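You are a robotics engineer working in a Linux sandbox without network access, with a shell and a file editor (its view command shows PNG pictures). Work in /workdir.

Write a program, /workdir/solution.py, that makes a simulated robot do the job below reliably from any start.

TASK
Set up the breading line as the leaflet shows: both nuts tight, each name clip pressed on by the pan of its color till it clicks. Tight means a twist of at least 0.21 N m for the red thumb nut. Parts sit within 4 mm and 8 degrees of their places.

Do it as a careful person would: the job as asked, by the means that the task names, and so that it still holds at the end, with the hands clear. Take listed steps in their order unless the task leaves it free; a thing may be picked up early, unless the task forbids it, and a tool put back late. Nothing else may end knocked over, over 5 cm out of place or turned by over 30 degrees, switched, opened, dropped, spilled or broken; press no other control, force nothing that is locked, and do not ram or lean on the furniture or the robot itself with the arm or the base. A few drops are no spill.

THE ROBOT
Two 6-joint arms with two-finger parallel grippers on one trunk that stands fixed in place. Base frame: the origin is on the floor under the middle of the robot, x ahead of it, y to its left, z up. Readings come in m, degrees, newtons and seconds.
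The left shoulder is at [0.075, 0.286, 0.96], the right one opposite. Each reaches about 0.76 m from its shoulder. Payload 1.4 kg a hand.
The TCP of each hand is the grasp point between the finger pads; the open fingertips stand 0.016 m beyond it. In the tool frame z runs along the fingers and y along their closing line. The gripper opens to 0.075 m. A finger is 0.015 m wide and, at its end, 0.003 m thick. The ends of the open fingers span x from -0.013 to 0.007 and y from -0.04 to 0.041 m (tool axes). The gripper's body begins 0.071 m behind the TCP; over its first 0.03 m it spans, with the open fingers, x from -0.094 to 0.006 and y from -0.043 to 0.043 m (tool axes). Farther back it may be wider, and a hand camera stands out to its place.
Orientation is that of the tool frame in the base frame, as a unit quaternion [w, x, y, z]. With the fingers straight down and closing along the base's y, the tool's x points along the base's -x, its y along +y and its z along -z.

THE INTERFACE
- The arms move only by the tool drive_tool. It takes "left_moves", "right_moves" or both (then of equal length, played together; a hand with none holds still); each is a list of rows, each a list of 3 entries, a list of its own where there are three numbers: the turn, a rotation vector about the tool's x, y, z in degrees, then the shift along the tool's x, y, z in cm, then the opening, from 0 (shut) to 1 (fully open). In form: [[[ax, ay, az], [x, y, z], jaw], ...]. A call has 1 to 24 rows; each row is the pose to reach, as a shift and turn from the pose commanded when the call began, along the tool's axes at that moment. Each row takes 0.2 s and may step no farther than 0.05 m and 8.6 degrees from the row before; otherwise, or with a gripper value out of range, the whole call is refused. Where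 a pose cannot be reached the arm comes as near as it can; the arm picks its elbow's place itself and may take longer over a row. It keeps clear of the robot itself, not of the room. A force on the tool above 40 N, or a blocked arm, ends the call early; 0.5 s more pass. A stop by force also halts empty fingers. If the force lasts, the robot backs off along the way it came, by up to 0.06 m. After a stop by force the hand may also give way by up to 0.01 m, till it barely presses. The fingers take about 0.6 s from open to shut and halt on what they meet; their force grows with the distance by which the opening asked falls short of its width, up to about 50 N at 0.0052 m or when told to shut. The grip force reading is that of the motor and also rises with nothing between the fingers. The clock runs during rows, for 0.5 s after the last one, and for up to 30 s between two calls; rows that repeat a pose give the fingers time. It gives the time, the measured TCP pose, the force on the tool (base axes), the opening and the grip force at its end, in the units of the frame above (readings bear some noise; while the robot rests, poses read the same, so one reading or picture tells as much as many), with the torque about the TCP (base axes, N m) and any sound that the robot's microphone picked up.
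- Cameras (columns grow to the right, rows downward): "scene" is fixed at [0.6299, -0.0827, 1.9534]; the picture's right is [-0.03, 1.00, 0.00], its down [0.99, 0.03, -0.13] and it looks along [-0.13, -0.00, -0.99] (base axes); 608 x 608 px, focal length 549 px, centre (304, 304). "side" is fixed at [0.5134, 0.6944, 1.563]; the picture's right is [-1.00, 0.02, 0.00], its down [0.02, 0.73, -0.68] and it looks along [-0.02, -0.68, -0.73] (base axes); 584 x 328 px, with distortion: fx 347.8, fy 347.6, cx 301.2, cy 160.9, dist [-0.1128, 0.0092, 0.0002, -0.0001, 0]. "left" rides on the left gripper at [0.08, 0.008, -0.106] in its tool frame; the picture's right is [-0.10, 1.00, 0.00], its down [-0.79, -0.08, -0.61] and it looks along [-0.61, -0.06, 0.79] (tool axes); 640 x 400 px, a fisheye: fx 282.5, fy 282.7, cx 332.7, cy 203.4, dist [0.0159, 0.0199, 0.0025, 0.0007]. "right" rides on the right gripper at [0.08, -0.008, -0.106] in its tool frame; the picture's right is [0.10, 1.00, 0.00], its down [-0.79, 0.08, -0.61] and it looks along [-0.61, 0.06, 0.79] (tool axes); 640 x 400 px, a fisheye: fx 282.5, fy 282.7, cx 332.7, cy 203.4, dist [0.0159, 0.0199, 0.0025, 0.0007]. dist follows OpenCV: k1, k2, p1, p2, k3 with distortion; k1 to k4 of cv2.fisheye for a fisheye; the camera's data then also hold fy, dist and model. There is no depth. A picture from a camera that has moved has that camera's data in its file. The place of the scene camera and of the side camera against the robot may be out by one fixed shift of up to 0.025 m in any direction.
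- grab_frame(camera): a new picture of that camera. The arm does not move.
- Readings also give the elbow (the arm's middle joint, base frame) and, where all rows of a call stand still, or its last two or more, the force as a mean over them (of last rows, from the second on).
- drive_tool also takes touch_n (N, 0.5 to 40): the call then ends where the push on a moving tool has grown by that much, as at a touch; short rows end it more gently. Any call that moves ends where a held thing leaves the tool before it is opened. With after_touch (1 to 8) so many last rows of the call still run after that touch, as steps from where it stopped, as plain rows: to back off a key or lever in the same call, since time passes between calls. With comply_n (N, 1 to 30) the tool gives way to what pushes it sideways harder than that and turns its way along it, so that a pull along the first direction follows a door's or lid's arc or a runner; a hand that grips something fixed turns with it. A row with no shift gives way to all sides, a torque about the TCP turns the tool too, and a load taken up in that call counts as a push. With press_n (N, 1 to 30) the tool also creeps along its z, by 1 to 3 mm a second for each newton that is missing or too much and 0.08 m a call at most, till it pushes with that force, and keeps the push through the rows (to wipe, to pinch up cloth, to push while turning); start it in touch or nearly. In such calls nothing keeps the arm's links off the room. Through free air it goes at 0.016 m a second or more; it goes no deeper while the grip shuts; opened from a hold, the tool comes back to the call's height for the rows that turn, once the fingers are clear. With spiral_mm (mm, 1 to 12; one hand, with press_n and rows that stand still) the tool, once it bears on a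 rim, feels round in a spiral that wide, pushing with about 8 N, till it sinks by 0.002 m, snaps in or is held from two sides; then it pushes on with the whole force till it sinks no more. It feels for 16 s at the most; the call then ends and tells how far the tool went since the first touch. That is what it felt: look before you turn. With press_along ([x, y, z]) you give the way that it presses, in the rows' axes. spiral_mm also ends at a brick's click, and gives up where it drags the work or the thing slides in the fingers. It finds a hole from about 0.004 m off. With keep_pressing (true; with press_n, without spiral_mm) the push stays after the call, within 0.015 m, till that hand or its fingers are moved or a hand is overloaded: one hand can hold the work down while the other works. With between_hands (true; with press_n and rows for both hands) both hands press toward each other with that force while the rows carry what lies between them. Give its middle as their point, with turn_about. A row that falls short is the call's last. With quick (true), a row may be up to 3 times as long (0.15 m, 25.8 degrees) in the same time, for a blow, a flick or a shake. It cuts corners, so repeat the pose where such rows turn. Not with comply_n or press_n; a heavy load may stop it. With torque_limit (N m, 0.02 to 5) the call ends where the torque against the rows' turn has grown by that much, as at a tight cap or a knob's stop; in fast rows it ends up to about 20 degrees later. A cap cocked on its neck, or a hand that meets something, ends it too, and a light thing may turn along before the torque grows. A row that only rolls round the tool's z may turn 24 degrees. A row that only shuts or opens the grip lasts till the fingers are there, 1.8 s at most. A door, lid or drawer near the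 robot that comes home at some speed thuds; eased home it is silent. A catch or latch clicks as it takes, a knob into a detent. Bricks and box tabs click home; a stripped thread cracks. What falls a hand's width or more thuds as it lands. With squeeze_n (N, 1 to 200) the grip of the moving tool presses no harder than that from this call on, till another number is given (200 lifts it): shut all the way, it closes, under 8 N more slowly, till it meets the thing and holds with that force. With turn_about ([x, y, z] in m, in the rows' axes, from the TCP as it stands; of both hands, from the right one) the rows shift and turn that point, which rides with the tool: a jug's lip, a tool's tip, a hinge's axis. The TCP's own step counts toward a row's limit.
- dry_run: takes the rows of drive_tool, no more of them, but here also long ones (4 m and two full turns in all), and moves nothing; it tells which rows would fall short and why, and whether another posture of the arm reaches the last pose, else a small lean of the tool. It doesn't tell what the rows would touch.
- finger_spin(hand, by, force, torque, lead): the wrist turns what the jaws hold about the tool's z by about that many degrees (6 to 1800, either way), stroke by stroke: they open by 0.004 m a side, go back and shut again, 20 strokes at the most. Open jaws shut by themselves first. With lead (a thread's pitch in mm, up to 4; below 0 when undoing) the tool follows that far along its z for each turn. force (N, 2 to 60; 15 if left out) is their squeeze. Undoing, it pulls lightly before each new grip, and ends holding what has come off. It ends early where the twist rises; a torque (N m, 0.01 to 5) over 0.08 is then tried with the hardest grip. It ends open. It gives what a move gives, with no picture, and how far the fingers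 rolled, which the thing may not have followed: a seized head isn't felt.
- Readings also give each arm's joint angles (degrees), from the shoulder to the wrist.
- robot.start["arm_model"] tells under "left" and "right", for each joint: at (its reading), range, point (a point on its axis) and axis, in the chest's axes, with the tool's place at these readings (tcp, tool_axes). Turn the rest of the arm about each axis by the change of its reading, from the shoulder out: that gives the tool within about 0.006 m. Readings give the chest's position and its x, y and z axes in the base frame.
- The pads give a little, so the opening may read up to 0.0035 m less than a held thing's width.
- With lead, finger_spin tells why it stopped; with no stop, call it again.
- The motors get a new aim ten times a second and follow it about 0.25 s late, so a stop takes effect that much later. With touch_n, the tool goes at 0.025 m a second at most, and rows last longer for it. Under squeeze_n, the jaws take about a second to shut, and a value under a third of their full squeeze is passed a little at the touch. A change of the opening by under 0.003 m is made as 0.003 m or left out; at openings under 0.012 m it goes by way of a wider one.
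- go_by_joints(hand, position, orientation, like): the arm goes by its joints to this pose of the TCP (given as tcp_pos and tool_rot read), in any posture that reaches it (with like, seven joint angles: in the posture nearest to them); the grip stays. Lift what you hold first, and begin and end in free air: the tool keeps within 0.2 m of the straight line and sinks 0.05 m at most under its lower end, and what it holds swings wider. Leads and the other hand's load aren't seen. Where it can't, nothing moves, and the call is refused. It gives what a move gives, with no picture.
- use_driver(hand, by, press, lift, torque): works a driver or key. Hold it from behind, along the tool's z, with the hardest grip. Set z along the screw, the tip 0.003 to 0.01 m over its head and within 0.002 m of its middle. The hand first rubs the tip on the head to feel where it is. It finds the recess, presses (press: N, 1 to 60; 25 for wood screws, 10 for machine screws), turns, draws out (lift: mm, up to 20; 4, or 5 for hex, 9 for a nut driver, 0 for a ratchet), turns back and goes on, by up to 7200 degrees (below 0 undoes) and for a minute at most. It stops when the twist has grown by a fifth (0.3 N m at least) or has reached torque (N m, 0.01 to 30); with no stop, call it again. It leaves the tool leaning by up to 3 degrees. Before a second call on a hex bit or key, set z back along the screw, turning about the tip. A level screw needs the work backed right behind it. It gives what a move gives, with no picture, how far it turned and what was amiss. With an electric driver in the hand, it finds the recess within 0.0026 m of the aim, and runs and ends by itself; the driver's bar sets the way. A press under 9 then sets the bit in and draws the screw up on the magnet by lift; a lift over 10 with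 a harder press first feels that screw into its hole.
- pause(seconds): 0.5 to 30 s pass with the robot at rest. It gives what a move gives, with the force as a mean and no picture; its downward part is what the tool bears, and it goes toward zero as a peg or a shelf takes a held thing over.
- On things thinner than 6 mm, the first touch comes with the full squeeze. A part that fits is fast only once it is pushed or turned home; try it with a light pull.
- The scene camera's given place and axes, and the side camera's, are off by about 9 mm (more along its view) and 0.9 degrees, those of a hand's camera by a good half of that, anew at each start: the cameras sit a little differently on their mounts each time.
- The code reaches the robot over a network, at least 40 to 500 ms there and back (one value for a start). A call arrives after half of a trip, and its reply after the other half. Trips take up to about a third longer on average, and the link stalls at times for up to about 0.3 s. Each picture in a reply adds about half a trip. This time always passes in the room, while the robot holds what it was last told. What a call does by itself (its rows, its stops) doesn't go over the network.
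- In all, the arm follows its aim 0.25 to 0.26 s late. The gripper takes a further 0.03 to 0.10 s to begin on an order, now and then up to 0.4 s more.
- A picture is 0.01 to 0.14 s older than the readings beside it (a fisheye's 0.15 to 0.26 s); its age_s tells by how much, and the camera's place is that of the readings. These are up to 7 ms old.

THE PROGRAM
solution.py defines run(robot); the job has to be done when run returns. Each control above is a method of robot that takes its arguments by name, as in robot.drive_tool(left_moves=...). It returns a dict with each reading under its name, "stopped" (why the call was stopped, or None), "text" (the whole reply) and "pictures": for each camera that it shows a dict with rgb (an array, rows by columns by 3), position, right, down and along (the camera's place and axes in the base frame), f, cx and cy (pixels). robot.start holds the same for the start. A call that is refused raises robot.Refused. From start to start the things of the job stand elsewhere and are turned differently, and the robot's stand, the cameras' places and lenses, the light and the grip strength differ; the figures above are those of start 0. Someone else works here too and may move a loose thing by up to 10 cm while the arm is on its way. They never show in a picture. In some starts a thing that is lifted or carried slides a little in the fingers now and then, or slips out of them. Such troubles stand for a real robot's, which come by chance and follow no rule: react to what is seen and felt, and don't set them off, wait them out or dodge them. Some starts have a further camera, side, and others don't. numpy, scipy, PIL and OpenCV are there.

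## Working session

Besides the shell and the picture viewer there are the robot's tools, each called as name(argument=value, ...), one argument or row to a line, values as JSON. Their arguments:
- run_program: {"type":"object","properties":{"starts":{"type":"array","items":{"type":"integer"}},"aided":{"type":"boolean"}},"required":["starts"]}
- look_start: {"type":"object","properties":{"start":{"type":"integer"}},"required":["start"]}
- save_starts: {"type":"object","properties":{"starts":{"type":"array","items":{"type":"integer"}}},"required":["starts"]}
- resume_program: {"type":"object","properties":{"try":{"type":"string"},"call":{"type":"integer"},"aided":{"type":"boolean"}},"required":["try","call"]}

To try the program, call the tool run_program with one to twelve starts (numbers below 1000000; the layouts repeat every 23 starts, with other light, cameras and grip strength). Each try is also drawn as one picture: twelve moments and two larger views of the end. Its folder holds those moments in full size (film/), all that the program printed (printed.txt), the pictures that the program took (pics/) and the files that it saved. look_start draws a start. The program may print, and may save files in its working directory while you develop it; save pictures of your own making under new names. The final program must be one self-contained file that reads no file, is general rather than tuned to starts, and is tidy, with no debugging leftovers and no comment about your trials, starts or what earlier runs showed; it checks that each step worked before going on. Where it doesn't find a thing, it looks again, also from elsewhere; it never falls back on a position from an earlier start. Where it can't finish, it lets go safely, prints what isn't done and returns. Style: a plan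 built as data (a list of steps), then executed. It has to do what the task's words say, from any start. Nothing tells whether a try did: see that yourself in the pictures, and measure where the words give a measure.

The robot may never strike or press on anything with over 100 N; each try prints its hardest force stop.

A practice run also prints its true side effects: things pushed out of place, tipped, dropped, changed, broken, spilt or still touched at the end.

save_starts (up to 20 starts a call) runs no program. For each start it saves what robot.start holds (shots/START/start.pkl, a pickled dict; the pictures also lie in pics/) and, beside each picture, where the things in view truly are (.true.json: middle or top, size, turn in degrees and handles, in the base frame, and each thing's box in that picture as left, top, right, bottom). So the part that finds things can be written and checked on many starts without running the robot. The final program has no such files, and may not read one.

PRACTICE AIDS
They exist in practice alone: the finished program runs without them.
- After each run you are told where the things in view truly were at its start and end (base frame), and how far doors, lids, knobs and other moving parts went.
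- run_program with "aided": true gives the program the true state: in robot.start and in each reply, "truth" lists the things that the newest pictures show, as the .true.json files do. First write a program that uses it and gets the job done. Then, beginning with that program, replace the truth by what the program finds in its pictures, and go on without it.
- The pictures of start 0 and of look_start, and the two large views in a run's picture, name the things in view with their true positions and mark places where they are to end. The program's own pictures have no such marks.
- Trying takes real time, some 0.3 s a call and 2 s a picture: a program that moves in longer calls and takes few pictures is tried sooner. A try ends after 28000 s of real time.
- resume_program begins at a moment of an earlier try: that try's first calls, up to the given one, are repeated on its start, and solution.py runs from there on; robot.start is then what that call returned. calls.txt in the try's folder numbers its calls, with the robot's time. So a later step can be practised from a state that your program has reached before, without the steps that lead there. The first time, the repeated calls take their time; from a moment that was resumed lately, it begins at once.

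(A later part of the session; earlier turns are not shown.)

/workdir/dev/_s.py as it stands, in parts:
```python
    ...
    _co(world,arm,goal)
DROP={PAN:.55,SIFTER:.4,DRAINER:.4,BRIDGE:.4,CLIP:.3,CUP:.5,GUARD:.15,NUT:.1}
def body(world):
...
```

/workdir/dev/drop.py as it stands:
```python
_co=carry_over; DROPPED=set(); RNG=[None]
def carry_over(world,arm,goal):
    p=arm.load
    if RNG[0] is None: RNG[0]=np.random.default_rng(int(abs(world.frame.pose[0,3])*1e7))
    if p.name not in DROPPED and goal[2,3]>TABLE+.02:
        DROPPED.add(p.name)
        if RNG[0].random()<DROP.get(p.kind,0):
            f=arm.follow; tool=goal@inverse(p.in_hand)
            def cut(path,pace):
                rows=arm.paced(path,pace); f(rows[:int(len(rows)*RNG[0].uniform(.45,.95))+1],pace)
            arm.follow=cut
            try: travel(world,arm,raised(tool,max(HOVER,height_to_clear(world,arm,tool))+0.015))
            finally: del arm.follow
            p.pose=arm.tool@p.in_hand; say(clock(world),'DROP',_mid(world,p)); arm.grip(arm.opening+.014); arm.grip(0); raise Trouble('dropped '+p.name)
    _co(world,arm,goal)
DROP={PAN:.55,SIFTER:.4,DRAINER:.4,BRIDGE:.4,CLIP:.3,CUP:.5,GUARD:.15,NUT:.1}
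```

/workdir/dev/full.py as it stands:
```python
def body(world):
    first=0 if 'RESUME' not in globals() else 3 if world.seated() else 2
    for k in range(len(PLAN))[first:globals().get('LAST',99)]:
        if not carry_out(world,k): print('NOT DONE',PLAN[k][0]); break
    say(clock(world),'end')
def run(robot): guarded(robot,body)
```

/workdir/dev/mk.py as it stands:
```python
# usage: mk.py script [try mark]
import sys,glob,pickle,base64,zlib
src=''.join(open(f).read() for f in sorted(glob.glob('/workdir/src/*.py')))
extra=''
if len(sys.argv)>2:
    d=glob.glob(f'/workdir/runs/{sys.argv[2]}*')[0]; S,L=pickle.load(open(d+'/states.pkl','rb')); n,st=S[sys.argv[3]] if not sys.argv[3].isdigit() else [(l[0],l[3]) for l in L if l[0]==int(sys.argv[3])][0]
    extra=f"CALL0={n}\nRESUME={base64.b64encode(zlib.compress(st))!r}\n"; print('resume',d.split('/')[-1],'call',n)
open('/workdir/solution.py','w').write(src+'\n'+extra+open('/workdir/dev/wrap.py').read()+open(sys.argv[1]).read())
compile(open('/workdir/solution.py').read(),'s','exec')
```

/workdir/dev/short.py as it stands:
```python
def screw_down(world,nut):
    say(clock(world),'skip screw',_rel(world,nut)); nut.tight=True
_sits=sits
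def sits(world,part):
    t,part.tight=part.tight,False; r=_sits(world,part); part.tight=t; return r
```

run_program(
  starts=[140,141,142,143,145,146],
  aided=true,
)

```text
start 140: the program ran to its end; ended at 646 s after 162 calls; force stops 0; side effects: none; picture: runs/044_start140/film.png
truly, at the start (base frame, m): breading frame middle [0.667, 0.011, 0.778], turned -87.0 degrees; white breading pan middle [0.595, 0.388, 0.765], turned 1.0 degrees; yellow breading pan middle [0.789, 0.372, 0.765], turned -112.0 degrees; orange breading pan middle [0.46, 0.376, 0.765], turned -177.0 degrees; sifting grid middle [0.688, -0.258, 0.761], turned 94.0 degrees; draining grid middle [0.546, -0.282, 0.761], turned 21.0 degrees; drip bridge middle [0.474, -0.441, 0.755], turned -164.0 degrees; drip bridge middle [0.46, -0.25, 0.755], turned -1.0 degrees; fork cup middle [0.77, -0.385, 0.782], turned -160.0 degrees; splash guard middle [0.494, 0.052, 0.777], turned 92.0 degrees; starch name clip middle [0.424, 0.104, 0.747], turned -44.0 degrees; egg name clip middle [0.423, 0.171, 0.747], turned -71.0 degrees; crumbs name clip middle [0.42, 0.017, 0.747], turned -54.0 degrees; red thumb nut middle [0.547, 0.254, 0.748], turned -79.0 degrees; red thumb nut middle [0.502, -0.154, 0.748], turned -153.0 degrees
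truly, at the end (base frame, m): breading frame middle [0.667, 0.011, 0.778], turned -87.0 degrees; white breading pan middle [0.595, 0.388, 0.765], turned 1.0 degrees; yellow breading pan middle [0.789, 0.372, 0.765], turned -112.0 degrees; orange breading pan middle [0.46, 0.376, 0.765], turned -177.0 degrees; sifting grid middle [0.688, -0.258, 0.761], turned 94.0 degrees; draining grid middle [0.546, -0.282, 0.761], turned 21.0 degrees; drip bridge middle [0.474, -0.441, 0.755], turned -164.0 degrees; drip bridge middle [0.423, -0.199, 0.755], turned -1.0 degrees; fork cup middle [0.77, -0.385, 0.782], turned -160.0 degrees; splash guard middle [0.433, 0.048, 0.765], turned 71.0 degrees; starch name clip middle [0.424, 0.104, 0.747], turned -44.0 degrees; egg name clip middle [0.423, 0.171, 0.747], turned -71.0 degrees; crumbs name clip middle [0.42, 0.017, 0.747], turned -54.0 degrees; red thumb nut middle [0.547, 0.254, 0.748], turned -79.0 degrees; red thumb nut middle [0.421, -0.092, 0.748], turned -135.0 degrees
29 the bridge 1 is not where it was expected
76 dropped guard
92 the guard lies where it cannot be taken
109 the guard lies where it cannot be taken
121 the guard lies where it cannot be taken
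133 the guard lies where it cannot be taken
145 the guard lies where it cannot be taken
157 the guard lies where it cannot be taken
162 NOT DONE bring the frame within reach

start 141: the program ran to its end; ended at 527 s after 224 calls; force stops 0; side effects: none; picture: runs/044_start141/film.png
truly, at the start (base frame, m): breading frame middle [0.647, -0.106, 0.778], turned -93.0 degrees; white breading pan middle [0.563, 0.227, 0.765], turned -18.0 degrees; yellow breading pan middle [0.753, 0.216, 0.765], turned 104.0 degrees; orange breading pan middle [0.409, 0.272, 0.765], turned -1.0 degrees; sifting grid middle [0.743, -0.432, 0.761], turned -162.0 degrees; draining grid middle [0.621, -0.398, 0.761], turned -9.0 degrees; drip bridge middle [0.48, -0.468, 0.755], turned 160.0 degrees; drip bridge middle [0.38, -0.435, 0.755], turned -2.0 degrees; fork cup middle [0.486, -0.61, 0.782], turned -152.0 degrees; splash guard middle [0.452, -0.066, 0.777], turned -90.0 degrees; starch name clip middle [0.38, -0.104, 0.747], turned -87.0 degrees; egg name clip middle [0.381, 0.059, 0.747], turned -63.0 degrees; crumbs name clip middle [0.368, -0.191, 0.747], turned 106.0 degrees; red thumb nut middle [0.439, 0.14, 0.748], turned 2.0 degrees; red thumb nut middle [0.442, -0.279, 0.748], turned 83.0 degrees
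truly, at the end (base frame, m): breading frame middle [0.448, -0.103, 0.778], turned -90.0 degrees; white breading pan middle [0.563, 0.227, 0.765], turned -18.0 degrees; yellow breading pan middle [0.753, 0.216, 0.765], turned 104.0 degrees; orange breading pan middle [0.409, 0.272, 0.765], turned -1.0 degrees; sifting grid middle [0.743, -0.432, 0.761], turned -162.0 degrees; draining grid middle [0.621, -0.398, 0.761], turned -9.0 degrees; drip bridge middle [0.48, -0.468, 0.755], turned 160.0 degrees; drip bridge middle [0.38, -0.435, 0.755], turned -2.0 degrees; fork cup middle [0.486, -0.61, 0.782], turned -152.0 degrees; splash guard middle [0.547, -0.076, 0.835], turned -90.0 degrees; starch name clip middle [0.431, -0.427, 0.747], turned 92.0 degrees; egg name clip middle [0.381, -0.59, 0.747], turned 92.0 degrees; crumbs name clip middle [0.522, -0.355, 0.747], turned -90.0 degrees; red thumb nut middle [0.439, 0.14, 0.748], turned 2.0 degrees; red thumb nut middle [0.465, -0.356, 0.748], turned -139.0 degrees; breading line leaflet middle [0.967, -0.215, 0.873], turned -90.0 degrees
224 Traceback (most recent call last):
  File "solution.py", line 2266, in guarded
    try: body(world)
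         ~~~~^^^^^^^
  File "solution.py", line 2363, in body
    if not carry_out(world,k): print('NOT DONE',PLAN[k][0]); break
           ~~~~~~~~~^^^^^^^^^
  File "solution.py", line 2184, in carry_out
    if all(step(world, *arguments) for _, step, *arguments in PLAN[min(number, len(PREPARATION)):number + 1]):
       ~~~^^^^^^^^^^^^^^^^^^^^^^^^^^^^^^^^^^^^^^^^^^^^^^^^^^^^^^^^^^^^^^^^^^^^^^^^^^^^^^^^^^^^^^^^^^^^^^^^^^^
  File "solution.py", line 2184, in <genexpr>
    if all(step(world, *arguments) for _, step, *arguments in PLAN[min(number, len(PREPARATION)):number + 1]):
           ~~~~^^^^^^^^^^^^^^^^^^^
  File "solution.py", line 2115, in fit_parts
    if part.seat and (not sits(world, part, 0.009 if seat.drifts else 0.004) or part.kind is CLIP and not clicked(way.arm)):
                          ~~~~^^^^^^^^^^^^^^^^^^^^^^^^^^^^^^^^^^^^^^^^^^^^^^
TypeError: sits() takes 2 positional arguments but 3 were given

start 142: the program ran to its end; ended at 861 s after 272 calls; force stops 0; side effects: none; picture: runs/044_start142/film.png
truly, at the start (base frame, m): breading frame middle [0.593, 0.051, 0.778], turned -90.0 degrees; white breading pan middle [0.581, 0.39, 0.765], turned -150.0 degrees; yellow breading pan middle [0.788, 0.357, 0.765], turned 176.0 degrees; orange breading pan middle [0.4, 0.382, 0.765], turned 0.0 degrees; sifting grid middle [0.721, -0.211, 0.761], turned 87.0 degrees; draining grid middle [0.561, -0.261, 0.761], turned 14.0 degrees; drip bridge middle [0.726, -0.36, 0.755], turned -126.0 degrees; drip bridge middle [0.547, -0.422, 0.755], turned 16.0 degrees; fork cup middle [0.439, -0.318, 0.782], turned 68.0 degrees; splash guard middle [0.444, 0.05, 0.777], turned -90.0 degrees; starch name clip middle [0.386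, 0.104, 0.747], turned 130.0 degrees; egg name clip middle [0.382, 0.178, 0.747], turned 119.0 degrees; crumbs name clip middle [0.374, -0.053, 0.747], turned -128.0 degrees; red thumb nut middle [0.402, 0.256, 0.748], turned -129.0 degrees; red thumb nut middle [0.472, -0.257, 0.748], turned -95.0 degrees
truly, at the end (base frame, m): breading frame middle [0.451, 0.053, 0.778], turned -89.0 degrees; white breading pan middle [0.581, 0.39, 0.765], turned -150.0 degrees; yellow breading pan middle [0.788, 0.357, 0.765], turned 176.0 degrees; orange breading pan middle [0.4, 0.382, 0.765], turned 0.0 degrees; sifting grid middle [0.721, -0.211, 0.761], turned 87.0 degrees; draining grid middle [0.561, -0.261, 0.761], turned 14.0 degrees; drip bridge middle [0.726, -0.36, 0.755], turned -126.0 degrees; drip bridge middle [0.547, -0.422, 0.755], turned 16.0 degrees; fork cup middle [0.439, -0.318, 0.782], turned 68.0 degrees; splash guard middle [0.493, 0.279, 0.806], turned -5.0 degrees; starch name clip middle [0.429, -0.189, 0.747], turned 120.0 degrees; egg name clip middle [0.379, -0.223, 0.747], turned 121.0 degrees; crumbs name clip middle [0.396, -0.421, 0.747], turned 150.0 degrees; red thumb nut middle [0.506, 0.315, 0.748], turned -117.0 degrees; red thumb nut middle [0.472, -0.257, 0.748], turned -95.0 degrees
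192 the left arm was stopped: stopped in row 8 (left hand): the 
202 the guard lies where it cannot be taken
212 the guard lies where it cannot be taken
228 the guard is nowhere to be seen
238 the guard lies where it cannot be taken
248 the guard lies where it cannot be taken
258 the guard lies where it cannot be taken
268 the guard lies where it cannot be taken
272 NOT DONE set the splash guard on its studs

start 143: the program ran to its end; ended at 689 s after 276 calls; force stops 0; side effects: none; picture: runs/044_start143/film.png
truly, at the start (base frame, m): breading frame middle [0.65, 0.058, 0.778], turned -94.0 degrees; white breading pan middle [0.548, 0.406, 0.765], turned 0.0 degrees; yellow breading pan middle [0.703, 0.329, 0.765], turned 86.0 degrees; orange breading pan middle [0.411, 0.368, 0.765], turned -6.0 degrees; sifting grid middle [0.771, -0.226, 0.761], turned 125.0 degrees; draining grid middle [0.578, -0.224, 0.761], turned 0.0 degrees; drip bridge middle [0.497, -0.28, 0.755], turned -178.0 degrees; drip bridge middle [0.406, -0.285, 0.755], turned -15.0 degrees; fork cup middle [0.664, -0.354, 0.782], turned 136.0 degrees; splash guard middle [0.476, 0.05, 0.777], turned -93.0 degrees; starch name clip middle [0.371, 0.07, 0.747], turned -88.0 degrees; egg name clip middle [0.395, 0.17, 0.747], turned -10.0 degrees; crumbs name clip middle [0.393, -0.045, 0.747], turned -29.0 degrees; red thumb nut middle [0.416, 0.25, 0.748], turned 119.0 degrees; red thumb nut middle [0.382, -0.13, 0.748], turned -95.0 degrees
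truly, at the end (base frame, m): breading frame middle [0.449, 0.051, 0.778], turned -90.0 degrees; white breading pan middle [0.548, 0.406, 0.765], turned 0.0 degrees; yellow breading pan middle [0.703, 0.329, 0.765], turned 86.0 degrees; orange breading pan middle [0.411, 0.368, 0.765], turned -6.0 degrees; sifting grid middle [0.771, -0.226, 0.761], turned 125.0 degrees; draining grid middle [0.578, -0.224, 0.761], turned 0.0 degrees; drip bridge middle [0.497, -0.28, 0.755], turned -178.0 degrees; drip bridge middle [0.406, -0.285, 0.755], turned -15.0 degrees; fork cup middle [0.693, -0.343, 0.782], turned 132.0 degrees; splash guard middle [0.546, 0.078, 0.835], turned -90.0 degrees; starch name clip middle [0.495, -0.536, 0.747], turned 179.0 degrees; egg name clip middle [0.435, -0.194, 0.747], turned -33.0 degrees; crumbs name clip middle [0.37, -0.516, 0.747], turned -2.0 degrees; red thumb nut middle [0.449, 0.47, 0.748], turned -32.0 degrees; red thumb nut middle [0.361, -0.189, 0.748], turned -109.0 degrees; breading line leaflet middle [0.948, 0.139, 0.873], turned -81.0 degrees
276 Traceback (most recent call last):
  File "solution.py", line 2266, in guarded
    try: body(world)
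         ~~~~^^^^^^^
  File "solution.py", line 2363, in body
    if not carry_out(world,k): print('NOT DONE',PLAN[k][0]); break
           ~~~~~~~~~^^^^^^^^^
  File "solution.py", line 2184, in carry_out
    if all(step(world, *arguments) for _, step, *arguments in PLAN[min(number, len(PREPARATION)):number + 1]):
       ~~~^^^^^^^^^^^^^^^^^^^^^^^^^^^^^^^^^^^^^^^^^^^^^^^^^^^^^^^^^^^^^^^^^^^^^^^^^^^^^^^^^^^^^^^^^^^^^^^^^^^
  File "solution.py", line 2184, in <genexpr>
    if all(step(world, *arguments) for _, step, *arguments in PLAN[min(number, len(PREPARATION)):number + 1]):
           ~~~~^^^^^^^^^^^^^^^^^^^
  File "solution.py", line 2115, in fit_parts
    if part.seat and (not sits(world, part, 0.009 if seat.drifts else 0.004) or part.kind is CLIP and not clicked(way.arm)):
                          ~~~~^^^^^^^^^^^^^^^^^^^^^^^^^^^^^^^^^^^^^^^^^^^^^^
TypeError: sits() takes 2 positional arguments but 3 were given

start 145: the program ran to its end; ended at 562 s after 230 calls; force stops 0; side effects: none; picture: runs/044_start145/film.png
truly, at the start (base frame, m): breading frame middle [0.606, -0.003, 0.778], turned -90.0 degrees; white breading pan middle [0.58, 0.37, 0.765], turned 25.0 degrees; yellow breading pan middle [0.789, 0.279, 0.765], turned 101.0 degrees; orange breading pan middle [0.418, 0.295, 0.765], turned -8.0 degrees; sifting grid middle [0.721, -0.324, 0.761], turned 143.0 degrees; draining grid middle [0.59, -0.322, 0.761], turned 3.0 degrees; drip bridge middle [0.549, -0.501, 0.755], turned 170.0 degrees; drip bridge middle [0.384, -0.323, 0.755], turned 155.0 degrees; fork cup middle [0.474, -0.325, 0.782], turned -48.0 degrees; splash guard middle [0.452, 0.012, 0.777], turned -91.0 degrees; starch name clip middle [0.383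, -0.015, 0.747], turned -58.0 degrees; egg name clip middle [0.383, 0.057, 0.747], turned -152.0 degrees; crumbs name clip middle [0.387, -0.177, 0.747], turned -116.0 degrees; red thumb nut middle [0.393, 0.145, 0.748], turned 2.0 degrees; red thumb nut middle [0.454, -0.227, 0.748], turned 22.0 degrees
truly, at the end (base frame, m): breading frame middle [0.448, -0.006, 0.778], turned -92.0 degrees; white breading pan middle [0.58, 0.37, 0.765], turned 25.0 degrees; yellow breading pan middle [0.789, 0.279, 0.765], turned 101.0 degrees; orange breading pan middle [0.418, 0.295, 0.765], turned -8.0 degrees; sifting grid middle [0.721, -0.324, 0.761], turned 143.0 degrees; draining grid middle [0.59, -0.322, 0.761], turned 3.0 degrees; drip bridge middle [0.549, -0.501, 0.755], turned 170.0 degrees; drip bridge middle [0.384, -0.323, 0.755], turned 155.0 degrees; fork cup middle [0.474, -0.325, 0.782], turned -48.0 degrees; splash guard middle [0.547, 0.018, 0.835], turned -92.0 degrees; starch name clip middle [0.525, 0.256, 0.747], turned -59.0 degrees; egg name clip middle [0.44, -0.442, 0.747], turned -150.0 degrees; crumbs name clip middle [0.368, -0.514, 0.747], turned 119.0 degrees; red thumb nut middle [0.435, 0.437, 0.748], turned 47.0 degrees; red thumb nut middle [0.454, -0.227, 0.748], turned 22.0 degrees; breading line leaflet middle [0.926, -0.023, 0.873], turned -84.0 degrees
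230 Traceback (most recent call last):
  File "solution.py", line 2266, in guarded
    try: body(world)
         ~~~~^^^^^^^
  File "solution.py", line 2363, in body
    if not carry_out(world,k): print('NOT DONE',PLAN[k][0]); break
           ~~~~~~~~~^^^^^^^^^
  File "solution.py", line 2184, in carry_out
    if all(step(world, *arguments) for _, step, *arguments in PLAN[min(number, len(PREPARATION)):number + 1]):
       ~~~^^^^^^^^^^^^^^^^^^^^^^^^^^^^^^^^^^^^^^^^^^^^^^^^^^^^^^^^^^^^^^^^^^^^^^^^^^^^^^^^^^^^^^^^^^^^^^^^^^^
  File "solution.py", line 2184, in <genexpr>
    if all(step(world, *arguments) for _, step, *arguments in PLAN[min(number, len(PREPARATION)):number + 1]):
           ~~~~^^^^^^^^^^^^^^^^^^^
  File "solution.py", line 2115, in fit_parts
    if part.seat and (not sits(world, part, 0.009 if seat.drifts else 0.004) or part.kind is CLIP and not clicked(way.arm)):
                          ~~~~^^^^^^^^^^^^^^^^^^^^^^^^^^^^^^^^^^^^^^^^^^^^^^
TypeError: sits() takes 2 positional arguments but 3 were given

start 146: the program ran to its end; ended at 611 s after 263 calls; force stops 0; side effects: none; picture: runs/044_start146/film.png
truly, at the start (base frame, m): breading frame middle [0.657, -0.027, 0.778], turned -79.0 degrees; white breading pan middle [0.534, 0.299, 0.765], turned -2.0 degrees; yellow breading pan middle [0.698, 0.358, 0.765], turned 40.0 degrees; orange breading pan middle [0.401, 0.332, 0.765], turned -170.0 degrees; sifting grid middle [0.778, -0.411, 0.761], turned 77.0 degrees; draining grid middle [0.58, -0.356, 0.761], turned 11.0 degrees; drip bridge middle [0.424, -0.406, 0.755], turned 61.0 degrees; drip bridge middle [0.569, -0.488, 0.755], turned 88.0 degrees; fork cup middle [0.67, -0.302, 0.782], turned -174.0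 degrees; splash guard middle [0.459, -0.028, 0.777], turned -93.0 degrees; starch name clip middle [0.383, -0.036, 0.747], turned 87.0 degrees; egg name clip middle [0.396, 0.045, 0.747], turned -88.0 degrees; crumbs name clip middle [0.36, -0.161, 0.747], turned -82.0 degrees; red thumb nut middle [0.424, 0.174, 0.748], turned -88.0 degrees; red thumb nut middle [0.438, -0.262, 0.748], turned 103.0 degrees
truly, at the end (base frame, m): breading frame middle [0.442, -0.068, 0.778], turned -89.0 degrees; white breading pan middle [0.534, 0.299, 0.765], turned -2.0 degrees; yellow breading pan middle [0.698, 0.358, 0.765], turned 40.0 degrees; orange breading pan middle [0.401, 0.332, 0.765], turned -170.0 degrees; sifting grid middle [0.778, -0.411, 0.761], turned 77.0 degrees; draining grid middle [0.58, -0.356, 0.761], turned 11.0 degrees; drip bridge middle [0.424, -0.406, 0.755], turned 61.0 degrees; drip bridge middle [0.569, -0.488, 0.755], turned 88.0 degrees; fork cup middle [0.67, -0.302, 0.782], turned -174.0 degrees; splash guard middle [0.539, -0.039, 0.835], turned -89.0 degrees; starch name clip middle [0.39, -0.319, 0.747], turned 0.0 degrees; egg name clip middle [0.37, 0.186, 0.747], turned -120.0 degrees; crumbs name clip middle [0.393, -0.481, 0.747], turned 150.0 degrees; red thumb nut middle [0.424, 0.174, 0.748], turned -88.0 degrees; red thumb nut middle [0.461, -0.336, 0.748], turned 103.0 degrees
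263 Traceback (most recent call last):
  File "solution.py", line 2266, in guarded
    try: body(world)
         ~~~~^^^^^^^
  File "solution.py", line 2363, in body
    if not carry_out(world,k): print('NOT DONE',PLAN[k][0]); break
           ~~~~~~~~~^^^^^^^^^
  File "solution.py", line 2184, in carry_out
    if all(step(world, *arguments) for _, step, *arguments in PLAN[min(number, len(PREPARATION)):number + 1]):
       ~~~^^^^^^^^^^^^^^^^^^^^^^^^^^^^^^^^^^^^^^^^^^^^^^^^^^^^^^^^^^^^^^^^^^^^^^^^^^^^^^^^^^^^^^^^^^^^^^^^^^^
  File "solution.py", line 2184, in <genexpr>
    if all(step(world, *arguments) for _, step, *arguments in PLAN[min(number, len(PREPARATION)):number + 1]):
           ~~~~^^^^^^^^^^^^^^^^^^^
  File "solution.py", line 2115, in fit_parts
    if part.seat and (not sits(world, part, 0.009 if seat.drifts else 0.004) or part.kind is CLIP and not clicked(way.arm)):
                          ~~~~^^^^^^^^^^^^^^^^^^^^^^^^^^^^^^^^^^^^^^^^^^^^^^
TypeError: sits() takes 2 positional arguments but 3 were given
```

```bash
cd /workdir && sed -i 's/def sits(world,part):/def sits(world,part,*a):/; s/r=_sits(world,part);/r=_sits(world,part,*a);/' dev/short.py && cat dev/fv.py dev/tr.sh; grep -v "  look " runs/044_start140/trace.txt | cut -c1-170 | sed -n 2,42p; echo; grep -v "  look " runs/044_start142/trace.txt | cut -c1-170 | sed -n '/move guard.*seat/,$p' | head -50
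```

```text
# fv.py ncols scale [crop x0,y0,x1,y1|-] run:n run:n ...
import sys,glob,cv2,numpy as np
nc,sc,crop=int(sys.argv[1]),float(sys.argv[2]),sys.argv[3]; ims=[]
for a in sys.argv[4:]:
    if ':' in a: run,a=a.split(':'); r,s=run.split('_') if '_' in run else (run,'')
    d=glob.glob(f'/workdir/runs/{r}_start{s or "*"}')[0]; a=max(n for n in (int(f[-8:-4]) for f in glob.glob(d+'/fit/*.jpg')) if n<=int(a)); im=cv2.imread(f'{d}/fit/{a:04d}.jpg')
    if crop!='-': x0,y0,x1,y1=map(int,crop.split(',')); im=im[y0:y1,x0:x1]
    im=cv2.resize(im,None,fx=sc,fy=sc,interpolation=cv2.INTER_AREA); cv2.putText(im,f'{s}:{a}',(4,16),0,.55,(0,255,255),2); ims.append(im)
while len(ims)%nc: ims.append(ims[0]*0)
cv2.imwrite('/workdir/v/a.png',np.vstack([np.hstack(ims[i:i+nc]) for i in range(0,len(ims),nc)]))
#!/bin/bash
# tr.sh run_start from to [looks]
f=$(ls -d /workdir/runs/${1%_*}_start${1#*_})/trace.txt
awk -v a=${2:-0} -v b=${3:-99999} -v l=$4 '{ if ($1=="look") n=$2; else if ($1!="!!") n=$1; if (n+0>=a && n+0<=b && (l!="" || $1!="look")) print }' $f | sed -E 's/ +/ /g; s/\[ /[/g; s/ \]/]/g' | cut -c1-150
  24   95s move bridge 1 right p0 h0 t0 cost 6.6 spot 0.40 -0.12 0.74
!! Trouble in 'bring the frame within reach': the bridge 1 is not where it was expected
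  29  123s recover 
  34  139s    lay bridge 1 (280 -218 z14 yaw86 tilt0)
  35  139s hunt bridge 1
  38  154s   look_down_on -> 
  38  154s    lay bridge 1 (225 -253 z14 yaw86 tilt0)
  38  154s   hunt -> bridge 1 (225 -253 z14 yaw86 tilt0) TRUE(224 -253 z15 yaw86 tilt0)
  39  164s   recover -> 0.84 0.85 0.84 0.84 0.84 0.78 0.85 0.85 0.89 0.88 0.84 0.82 0.92 0.58
  39  164s move nut 1 right p10 h1 t0 cost 11.5 spot 0.40 -0.10 0.74
  51  195s   pick -> open 26.2 off [ 0.1  0.  -1.1 -0.3  0.3  0. ] 0.77/36
  55  206s   close_in -> nut 1 (115.0 -246.5 z10.8 yaw102.2 tilt0.3) 0.63/36 TRUE(112 -245 z11 yaw-51 tilt0)
  56  209s let_go nut 1 (115.0 -246.5 z10.8 yaw102.2 tilt0.3) 0.63/36 TRUE(112 -245 z0 yaw-51 tilt0)
  60  214s   let_go -> nut 1 (114.1 -245.1 z-0.1 yaw102.2 tilt0.2) 0.73/54 TRUE(112 -246 z0 yaw-52 tilt0)
  60  214s move guard right p50 h0 t0 cost 25.3 spot 0.58 0.08 0.80
  73  245s   pick -> open 3.5 off [ 0.2 -0.2  0.5  0.2  0.7  0.2] 0.80/118
  74  251s DROP guard (-22 -128 z160 yaw146 tilt19)
!! Trouble in 'bring the frame within reach': dropped guard
  76  254s recover 
  80  268s    lay guard (-12 -135 z37 yaw146 tilt0)
  81  268s hunt guard
  85  286s   look_down_on -> 
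  85  286s    lay guard (-19 -229 z22 yaw-21 tilt98)
  87  297s   look_down_on -> 
  87  297s    lay guard (-21 -231 z26 yaw158 tilt93)
  92  323s   look_down_on -> 
  92  323s    lay guard (-20 -230 z26 yaw158 tilt92)
  92  323s    lay guard (-20 -232 z26 yaw158 tilt92)
  92  323s   hunt -> guard (-20 -232 z26 yaw158 tilt92) TRUE(-22 -230 z25 yaw158 tilt91)
!! Trouble in 'bring the frame within reach': the guard lies where it cannot be taken
  92  323s recover 
  97  351s    lay guard (-7 -199 z37 yaw158 tilt0)
  98  351s hunt guard
 102  369s   look_down_on -> 
 102  369s    lay guard (-19 -229 z22 yaw-21 tilt97)
 104  381s   look_down_on -> 
 104  381s    lay guard (-21 -231 z26 yaw158 tilt94)
 109  407s   look_down_on -> 
 109  407s    lay guard (-20 -231 z26 yaw158 tilt93)
 109  407s    lay guard (-20 -232 z26 yaw158 tilt92)
 109  407s   hunt -> guard (-20 -232 z26 yaw158 tilt92) TRUE(-22 -230 z25 yaw158 tilt91)

 176  430s move guard left p28 h3 t0 cost 3.1 seat
 190  462s   pick -> open 3.5 off [-1.7  0.6 -0.3 -0.1  0.7 -0. ] 0.57/128
!! STOP 191 stopped in row 8 (left hand): the held thing left the tool; the commanded pose is now the 
!! Trouble in 'set the splash guard on its studs': the left arm was stopped: stopped in row 8 (left hand): the held thing left the tool; the commanded pose is now the mea
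 192  468s recover 
 196  479s    lay guard (-107 45 z38 yaw62 tilt0)
 197  479s hunt guard
 200  495s   look_down_on -> 
 200  495s    lay guard (-197 49 z66 yaw83 tilt106)
 202  505s   look_down_on -> 
 202  505s    lay guard (-196 47 z67 yaw83 tilt105)
 202  505s    lay guard (-199 46 z67 yaw84 tilt104)
 202  505s   hunt -> guard (-199 46 z67 yaw84 tilt104) TRUE(-198 47 z66 yaw84 tilt106)
!! Trouble in 'set the splash guard on its studs': the guard lies where it cannot be taken
 202  505s recover 
 206  526s    lay guard (-165 42 z38 yaw84 tilt0)
 207  526s hunt guard
 210  540s   look_down_on -> 
 210  540s    lay guard (-197 50 z66 yaw83 tilt105)
 212  551s   look_down_on -> 
 212  551s    lay guard (-196 47 z67 yaw83 tilt105)
 212  551s    lay guard (-199 46 z67 yaw84 tilt104)
 212  551s   hunt -> guard (-199 46 z67 yaw84 tilt104) TRUE(-198 47 z66 yaw84 tilt106)
!! Trouble in 'set the splash guard on its studs': the guard lies where it cannot be taken
 212  551s recover 
 216  574s    lay guard (-165 42 z38 yaw84 tilt0)
 217  574s hunt guard
 220  588s   look_down_on -> 
 220  588s    lay guard (-197 49 z67 yaw83 tilt105)
 222  599s   look_down_on -> 
 222  599s    lay guard (-196 46 z62 yaw-97 tilt109)
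 224  613s   look_down_on -> 
 224  613s    lay guard (-198 47 z67 yaw83 tilt105)
 226  630s   look_down_on -> 
 226  630s    lay guard (-196 46 z63 yaw-96 tilt109)
 228  649s   look_down_on -> 
 228  649s    lay guard (-198 46 z68 yaw83 tilt105)
!! Trouble in 'set the splash guard on its studs': the guard is nowhere to be seen
 228  649s recover 
 232  679s    lay guard (-164 42 z38 yaw83 tilt0)
 233  679s hunt guard
 236  694s   look_down_on -> 
 236  694s    lay guard (-197 49 z67 yaw83 tilt104)
 238  704s   look_down_on -> 
 238  704s    lay guard (-196 47 z68 yaw83 tilt105)
 238  704s    lay guard (-199 46 z67 yaw84 tilt104)
 238  704s   hunt -> guard (-199 46 z67 yaw84 tilt104) TRUE(-198 47 z66 yaw84 tilt106)
!! Trouble in 'set the splash guard on its studs': the guard lies where it cannot be taken
 238  704s recover 
 242  725s    lay guard (-165 42 z38 yaw84 tilt0)
```

```bash
cd /workdir && python dev/fv.py 2 0.6 - 044_140:87 044_140:92 044_142:190 044_142:202
```

```text
(no output)
```

View /workdir/v/a.png

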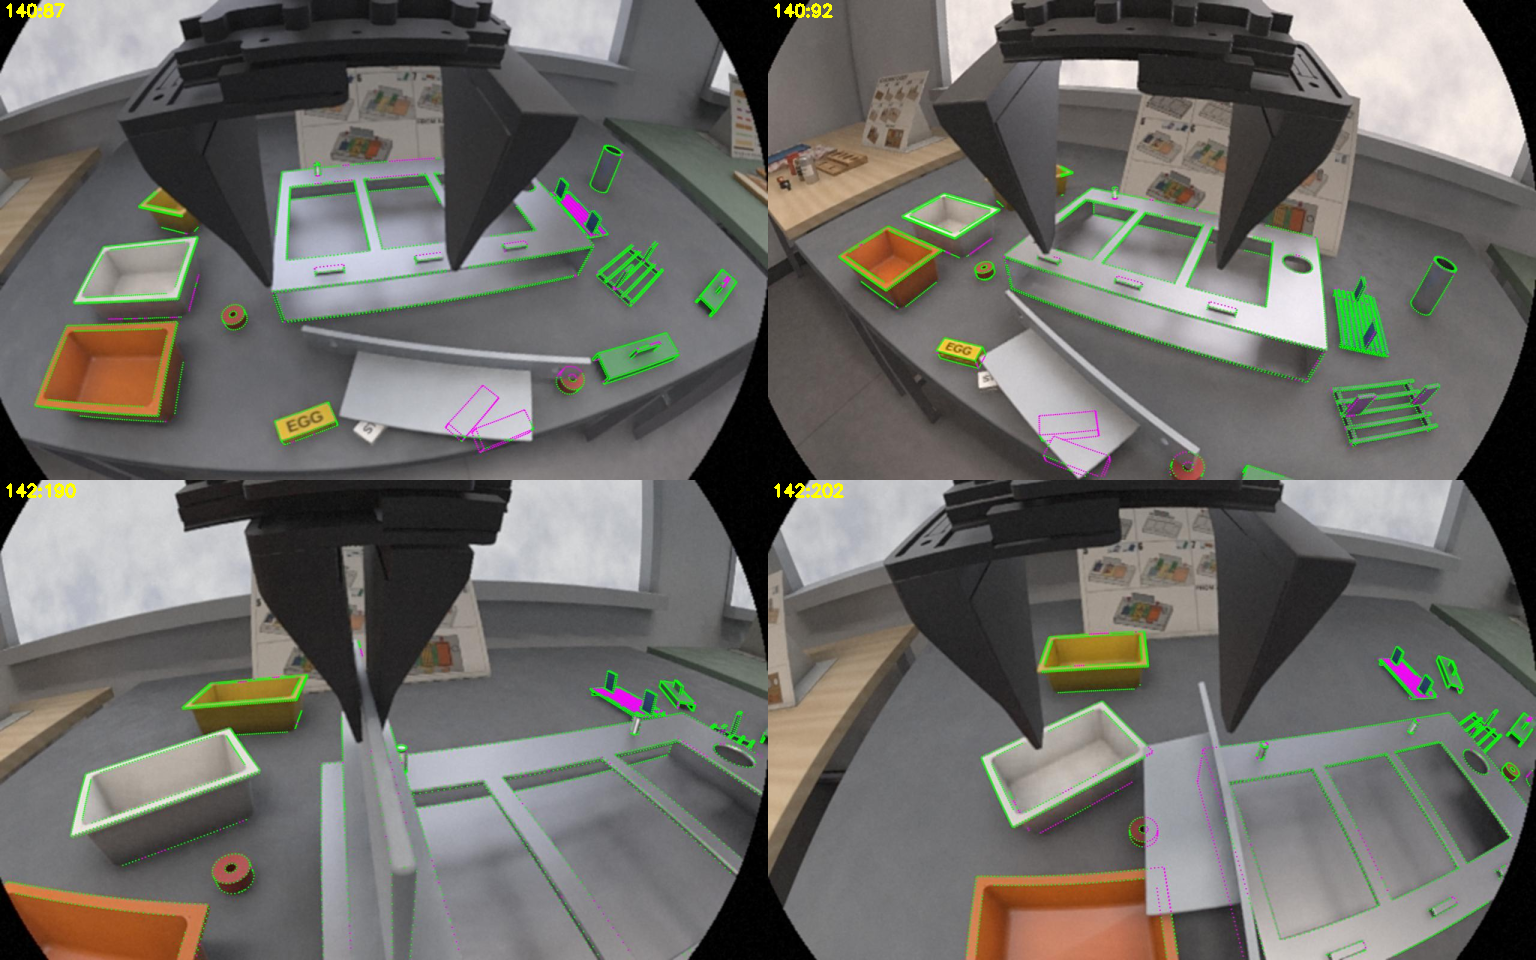

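```bash
cd /workdir && sed -i 's/GUARD:.15,NUT:.1/GUARD:0,NUT:.15/' dev/drop.py && cat dev/short.py dev/drop.py dev/full.py > dev/_s.py && python dev/mk.py dev/_s.py
```

```text
(no output)
```

run_program(
  starts=[141,143,145,146,147,148],
  aided=true,
)

```text
start 141: the program ran to its end; ended at 2399 s after 1018 calls; force stops 0; side effects: none; picture: runs/045_start141/film.png
truly, at the start (base frame, m): breading frame middle [0.647, -0.106, 0.778], turned -93.0 degrees; white breading pan middle [0.563, 0.227, 0.765], turned -18.0 degrees; yellow breading pan middle [0.753, 0.216, 0.765], turned 104.0 degrees; orange breading pan middle [0.409, 0.272, 0.765], turned -1.0 degrees; sifting grid middle [0.743, -0.432, 0.761], turned -162.0 degrees; draining grid middle [0.621, -0.398, 0.761], turned -9.0 degrees; drip bridge middle [0.48, -0.468, 0.755], turned 160.0 degrees; drip bridge middle [0.38, -0.435, 0.755], turned -2.0 degrees; fork cup middle [0.486, -0.61, 0.782], turned -152.0 degrees; splash guard middle [0.452, -0.066, 0.777], turned -90.0 degrees; starch name clip middle [0.38, -0.104, 0.747], turned -87.0 degrees; egg name clip middle [0.381, 0.059, 0.747], turned -63.0 degrees; crumbs name clip middle [0.368, -0.191, 0.747], turned 106.0 degrees; red thumb nut middle [0.439, 0.14, 0.748], turned 2.0 degrees; red thumb nut middle [0.442, -0.279, 0.748], turned 83.0 degrees
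truly, at the end (base frame, m): breading frame middle [0.452, -0.12, 0.778], turned -90.0 degrees; white breading pan middle [0.451, 0.013, 0.776], turned -90.0 degrees; yellow breading pan middle [0.45, -0.092, 0.776], turned 90.0 degrees; orange breading pan middle [0.45, -0.197, 0.776], turned -91.0 degrees; sifting grid middle [0.454, 0.012, 0.776], turned 89.0 degrees; draining grid middle [0.453, -0.093, 0.776], turned 90.0 degrees; drip bridge middle [0.464, -0.203, 0.778], turned 75.0 degrees; drip bridge middle [0.45, -0.145, 0.805], turned 90.0 degrees; fork cup middle [0.486, -0.61, 0.782], turned -152.0 degrees; splash guard middle [0.55, -0.093, 0.835], turned -90.0 degrees; starch name clip middle [0.43, -0.424, 0.747], turned 91.0 degrees; egg name clip middle [0.378, -0.587, 0.747], turned 120.0 degrees; crumbs name clip middle [0.523, -0.354, 0.747], turned -92.0 degrees; red thumb nut middle [0.55, 0.017, 0.819], turned -73.0 degrees; red thumb nut middle [0.548, -0.203, 0.819], turned 70.0 degrees
429 dropped white pan
454 the left arm was stopped: stopped in row 7 (left hand): the 
508 dropped orange pan
617 dropped yellow pan
707 dropped draining grid
789 dropped sifting grid
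846 something is in the way of the left hand
852 something is in the way of the left hand
933 dropped bridge 1
953 the fingers did not close on the bridge 1
972 the fingers did not close on the bridge 1
1006 the fingers did not close on the bridge 1
1015 the bridge 1 cannot be reached
1016 the bridge 1 cannot be reached
1017 the bridge 1 cannot be reached
1018 the bridge 1 cannot be reached
1018 NOT DONE set the drip bridges over the joints

start 143: the program ran to its end; ended at 3244 s after 1214 calls; force stops 0; side effects: none; picture: runs/045_start143/film.png
truly, at the start (base frame, m): breading frame middle [0.65, 0.058, 0.778], turned -94.0 degrees; white breading pan middle [0.548, 0.406, 0.765], turned 0.0 degrees; yellow breading pan middle [0.703, 0.329, 0.765], turned 86.0 degrees; orange breading pan middle [0.411, 0.368, 0.765], turned -6.0 degrees; sifting grid middle [0.771, -0.226, 0.761], turned 125.0 degrees; draining grid middle [0.578, -0.224, 0.761], turned 0.0 degrees; drip bridge middle [0.497, -0.28, 0.755], turned -178.0 degrees; drip bridge middle [0.406, -0.285, 0.755], turned -15.0 degrees; fork cup middle [0.664, -0.354, 0.782], turned 136.0 degrees; splash guard middle [0.476, 0.05, 0.777], turned -93.0 degrees; starch name clip middle [0.371, 0.07, 0.747], turned -88.0 degrees; egg name clip middle [0.395, 0.17, 0.747], turned -10.0 degrees; crumbs name clip middle [0.393, -0.045, 0.747], turned -29.0 degrees; red thumb nut middle [0.416, 0.25, 0.748], turned 119.0 degrees; red thumb nut middle [0.382, -0.13, 0.748], turned -95.0 degrees
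truly, at the end (base frame, m): breading frame middle [0.445, 0.054, 0.778], turned -92.0 degrees; white breading pan middle [0.447, 0.187, 0.776], turned -92.0 degrees; yellow breading pan middle [0.444, 0.081, 0.776], turned 88.0 degrees; orange breading pan middle [0.441, -0.023, 0.776], turned 88.0 degrees; sifting grid middle [0.447, 0.187, 0.776], turned 88.0 degrees; draining grid middle [0.444, 0.081, 0.776], turned 88.0 degrees; drip bridge middle [0.497, -0.28, 0.755], turned -178.0 degrees; drip bridge middle [0.436, -0.029, 0.767], turned 89.0 degrees; fork cup middle [0.667, -0.41, 0.759], turned 177.0 degrees; splash guard middle [0.543, 0.078, 0.835], turned -92.0 degrees; starch name clip middle [0.479, -0.534, 0.747], turned 179.0 degrees; egg name clip middle [0.52, 0.29, 0.747], turned -5.0 degrees; crumbs name clip middle [0.369, -0.532, 0.747], turned -2.0 degrees; red thumb nut middle [0.546, 0.189, 0.819], turned -33.0 degrees; red thumb nut middle [0.539, -0.031, 0.819], turned -124.0 degrees
505 the guard does not go onto its seat
665 dropped orange pan
739 dropped white pan
853 dropped draining grid
967 the sifting grid is not where it was expected
1038 dropped bridge 2
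1060 the bridge 2 lies where it cannot be taken
1083 the bridge 2 lies where it cannot be taken
1111 the bridge 2 lies where it cannot be taken
1156 the fingers did not close on the bridge 2
1178 the bridge 2 lies where it cannot be taken
1196 the bridge 2 lies where it cannot be taken
1209 the bridge 2 lies where it cannot be taken
1214 NOT DONE set the drip bridges over the joints

start 145: the program ran to its end; ended at 758 s after 305 calls; force stops 0; side effects: none; picture: runs/045_start145/film.png
truly, at the start (base frame, m): breading frame middle [0.606, -0.003, 0.778], turned -90.0 degrees; white breading pan middle [0.58, 0.37, 0.765], turned 25.0 degrees; yellow breading pan middle [0.789, 0.279, 0.765], turned 101.0 degrees; orange breading pan middle [0.418, 0.295, 0.765], turned -8.0 degrees; sifting grid middle [0.721, -0.324, 0.761], turned 143.0 degrees; draining grid middle [0.59, -0.322, 0.761], turned 3.0 degrees; drip bridge middle [0.549, -0.501, 0.755], turned 170.0 degrees; drip bridge middle [0.384, -0.323, 0.755], turned 155.0 degrees; fork cup middle [0.474, -0.325, 0.782], turned -48.0 degrees; splash guard middle [0.452, 0.012, 0.777], turned -91.0 degrees; starch name clip middle [0.383, -0.015, 0.747], turned -58.0 degrees; egg name clip middle [0.383, 0.057, 0.747], turned -152.0 degrees; crumbs name clip middle [0.387, -0.177, 0.747], turned -116.0 degrees; red thumb nut middle [0.393, 0.145, 0.748], turned 2.0 degrees; red thumb nut middle [0.454, -0.227, 0.748], turned 22.0 degrees
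truly, at the end (base frame, m): breading frame middle [0.443, -0.012, 0.778], turned -92.0 degrees; white breading pan middle [0.58, 0.37, 0.765], turned 25.0 degrees; yellow breading pan middle [0.789, 0.279, 0.765], turned 101.0 degrees; orange breading pan middle [0.418, 0.295, 0.765], turned -8.0 degrees; sifting grid middle [0.721, -0.324, 0.761], turned 143.0 degrees; draining grid middle [0.59, -0.322, 0.761], turned 3.0 degrees; drip bridge middle [0.549, -0.501, 0.755], turned 170.0 degrees; drip bridge middle [0.384, -0.323, 0.755], turned 155.0 degrees; fork cup middle [0.474, -0.325, 0.782], turned -48.0 degrees; splash guard middle [0.542, 0.012, 0.835], turned -92.0 degrees; starch name clip middle [0.524, 0.258, 0.747], turned -60.0 degrees; egg name clip middle [0.439, -0.442, 0.747], turned -151.0 degrees; crumbs name clip middle [0.368, -0.515, 0.747], turned 119.0 degrees; red thumb nut middle [0.545, 0.122, 0.819], turned -3.0 degrees; red thumb nut middle [0.454, -0.227, 0.748], turned 22.0 degrees
289 the nut 2 is not where it was expected
299 the nut 2 cannot be reached
300 the nut 2 cannot be reached
301 the nut 2 cannot be reached
302 the nut 2 cannot be reached
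303 the nut 2 cannot be reached
304 the nut 2 cannot be reached
305 the nut 2 cannot be reached
305 NOT DONE set the thumb nuts on the studs

start 146: the program ran to its end; ended at 1228 s after 359 calls; force stops 1, the hardest at 40 N; side effects: none; picture: runs/045_start146/film.png
truly, at the start (base frame, m): breading frame middle [0.657, -0.027, 0.778], turned -79.0 degrees; white breading pan middle [0.534, 0.299, 0.765], turned -2.0 degrees; yellow breading pan middle [0.698, 0.358, 0.765], turned 40.0 degrees; orange breading pan middle [0.401, 0.332, 0.765], turned -170.0 degrees; sifting grid middle [0.778, -0.411, 0.761], turned 77.0 degrees; draining grid middle [0.58, -0.356, 0.761], turned 11.0 degrees; drip bridge middle [0.424, -0.406, 0.755], turned 61.0 degrees; drip bridge middle [0.569, -0.488, 0.755], turned 88.0 degrees; fork cup middle [0.67, -0.302, 0.782], turned -174.0 degrees; splash guard middle [0.459, -0.028, 0.777], turned -93.0 degrees; starch name clip middle [0.383, -0.036, 0.747], turned 87.0 degrees; egg name clip middle [0.396, 0.045, 0.747], turned -88.0 degrees; crumbs name clip middle [0.36, -0.161, 0.747], turned -82.0 degrees; red thumb nut middle [0.424, 0.174, 0.748], turned -88.0 degrees; red thumb nut middle [0.438, -0.262, 0.748], turned 103.0 degrees
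truly, at the end (base frame, m): breading frame middle [0.435, -0.072, 0.778], turned -89.0 degrees; white breading pan middle [0.534, 0.299, 0.765], turned -2.0 degrees; yellow breading pan middle [0.698, 0.358, 0.765], turned 40.0 degrees; orange breading pan middle [0.401, 0.333, 0.765], turned -170.0 degrees; sifting grid middle [0.778, -0.411, 0.761], turned 77.0 degrees; draining grid middle [0.58, -0.356, 0.761], turned 11.0 degrees; drip bridge middle [0.424, -0.406, 0.755], turned 61.0 degrees; drip bridge middle [0.569, -0.488, 0.755], turned 88.0 degrees; fork cup middle [0.67, -0.302, 0.782], turned -174.0 degrees; splash guard middle [0.18, 0.062, 0.083], turned -47.0 degrees; starch name clip middle [0.499, -0.39, 0.747], turned -30.0 degrees; egg name clip middle [0.42, 0.252, 0.747], turned -173.0 degrees; crumbs name clip middle [0.392, -0.479, 0.747], turned 150.0 degrees; red thumb nut middle [0.424, 0.174, 0.748], turned -88.0 degrees; red thumb nut middle [0.462, -0.336, 0.748], turned 103.0 degrees
226 the guard is not where it was expected
244 the guard is nowhere to be seen
265 the guard is nowhere to be seen
277 the guard lies where it cannot be taken
289 the guard lies where it cannot be taken
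316 the guard is nowhere to be seen
330 the left arm was stopped: stopped in row 16 (left hand): the
354 the guard is nowhere to be seen
359 NOT DONE set the splash guard on its studs

start 147: the program ran to its end; ended at 2896 s after 1323 calls; force stops 0; side effects: none; picture: runs/045_start147/film.png
truly, at the start (base frame, m): breading frame middle [0.696, 0.017, 0.778], turned -92.0 degrees; white breading pan middle [0.614, 0.354, 0.765], turned -9.0 degrees; yellow breading pan middle [0.795, 0.377, 0.765], turned 171.0 degrees; orange breading pan middle [0.47, 0.414, 0.765], turned 0.0 degrees; sifting grid middle [0.685, -0.269, 0.761], turned -3.0 degrees; draining grid middle [0.606, -0.436, 0.761], turned -118.0 degrees; drip bridge middle [0.553, -0.258, 0.755], turned -94.0 degrees; drip bridge middle [0.448, -0.276, 0.755], turned 11.0 degrees; fork cup middle [0.473, -0.482, 0.782], turned 114.0 degrees; splash guard middle [0.501, 0.046, 0.777], turned -90.0 degrees; starch name clip middle [0.437, 0.031, 0.747], turned 160.0 degrees; egg name clip middle [0.416, 0.087, 0.747], turned -22.0 degrees; crumbs name clip middle [0.434, -0.033, 0.747], turned 69.0 degrees; red thumb nut middle [0.489, 0.239, 0.748], turned -27.0 degrees; red thumb nut middle [0.47, -0.135, 0.748], turned 7.0 degrees
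truly, at the end (base frame, m): breading frame middle [0.497, 0.027, 0.778], turned -90.0 degrees; white breading pan middle [0.495, 0.159, 0.776], turned -89.0 degrees; yellow breading pan middle [0.495, 0.054, 0.776], turned 91.0 degrees; orange breading pan middle [0.496, -0.052, 0.776], turned -90.0 degrees; sifting grid middle [0.685, -0.269, 0.761], turned -3.0 degrees; draining grid middle [0.606, -0.436, 0.761], turned -118.0 degrees; drip bridge middle [0.553, -0.258, 0.755], turned -94.0 degrees; drip bridge middle [0.448, -0.276, 0.755], turned 11.0 degrees; fork cup middle [0.473, -0.482, 0.782], turned 114.0 degrees; splash guard middle [0.596, 0.055, 0.835], turned -90.0 degrees; starch name clip middle [0.49, 0.288, 0.747], turned 150.0 degrees; egg name clip middle [0.418, 0.273, 0.747], turned 30.0 degrees; crumbs name clip middle [0.51, -0.374, 0.747], turned 60.0 degrees; red thumb nut middle [0.593, 0.165, 0.819], turned -13.0 degrees; red thumb nut middle [0.595, -0.055, 0.819], turned 2.0 degrees
136 the egg clip is not where it was expected
450 the nut 1 does not go onto its seat
604 the nut 2 does not go onto its seat
764 the nut 1 does not go onto its seat
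925 the nut 2 does not go onto its seat
1093 the nut 2 is not where it was expected
1168 dropped orange pan
1182 the orange pan lies where it cannot be taken
1233 the orange pan is not where it was expected
1248 the orange pan lies where it cannot be taken
1315 the orange pan cannot be reached
1321 the orange pan cannot be reached
1322 the orange pan cannot be reached
1323 the orange pan cannot be reached
1323 NOT DONE hang the pans in the frame

start 148: the program ran to its end; ended at 854 s after 317 calls; force stops 0; side effects: none; picture: runs/045_start148/film.png
truly, at the start (base frame, m): breading frame middle [0.646, -0.106, 0.778], turned 81.0 degrees; white breading pan middle [0.555, 0.244, 0.765], turned -11.0 degrees; yellow breading pan middle [0.758, 0.245, 0.765], turned 62.0 degrees; orange breading pan middle [0.411, 0.248, 0.765], turned 6.0 degrees; sifting grid middle [0.663, -0.406, 0.761], turned 120.0 degrees; draining grid middle [0.694, -0.583, 0.761], turned 79.0 degrees; drip bridge middle [0.507, -0.596, 0.755], turned 26.0 degrees; drip bridge middle [0.41, -0.403, 0.755], turned -30.0 degrees; fork cup middle [0.514, -0.388, 0.782], turned -125.0 degrees; splash guard middle [0.453, -0.116, 0.777], turned -87.0 degrees; starch name clip middle [0.374, -0.048, 0.747], turned -153.0 degrees; egg name clip middle [0.386, 0.032, 0.747], turned 30.0 degrees; crumbs name clip middle [0.382, -0.185, 0.747], turned -64.0 degrees; red thumb nut middle [0.423, 0.091, 0.748], turned -40.0 degrees; red thumb nut middle [0.392, -0.248, 0.748], turned 117.0 degrees
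truly, at the end (base frame, m): breading frame middle [0.458, -0.175, 0.778], turned 90.0 degrees; white breading pan middle [0.555, 0.244, 0.765], turned -11.0 degrees; yellow breading pan middle [0.758, 0.245, 0.765], turned 62.0 degrees; orange breading pan middle [0.393, 0.167, 0.765], turned 1.0 degrees; sifting grid middle [0.663, -0.406, 0.761], turned 120.0 degrees; draining grid middle [0.694, -0.583, 0.761], turned 79.0 degrees; drip bridge middle [0.507, -0.596, 0.755], turned 26.0 degrees; drip bridge middle [0.366, -0.499, 0.755], turned -180.0 degrees; fork cup middle [0.514, -0.428, 0.782], turned -125.0 degrees; splash guard middle [0.36, -0.202, 0.835], turned 90.0 degrees; starch name clip middle [0.42, -0.517, 0.747], turned 91.0 degrees; egg name clip middle [0.544, -0.482, 0.747], turned -30.0 degrees; crumbs name clip middle [0.382, -0.623, 0.747], turned 30.0 degrees; red thumb nut middle [0.423, 0.085, 0.748], turned -44.0 degrees; red thumb nut middle [0.362, -0.312, 0.819], turned 120.0 degrees
32 the nut 1 is not where it was expected
306 the nut 2 cannot be reached
311 the nut 2 cannot be reached
312 the nut 2 cannot be reached
313 the nut 2 cannot be reached
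314 the nut 2 cannot be reached
315 the nut 2 cannot be reached
316 the nut 2 cannot be reached
317 the nut 2 cannot be reached
317 NOT DONE set the thumb nuts on the studs
```

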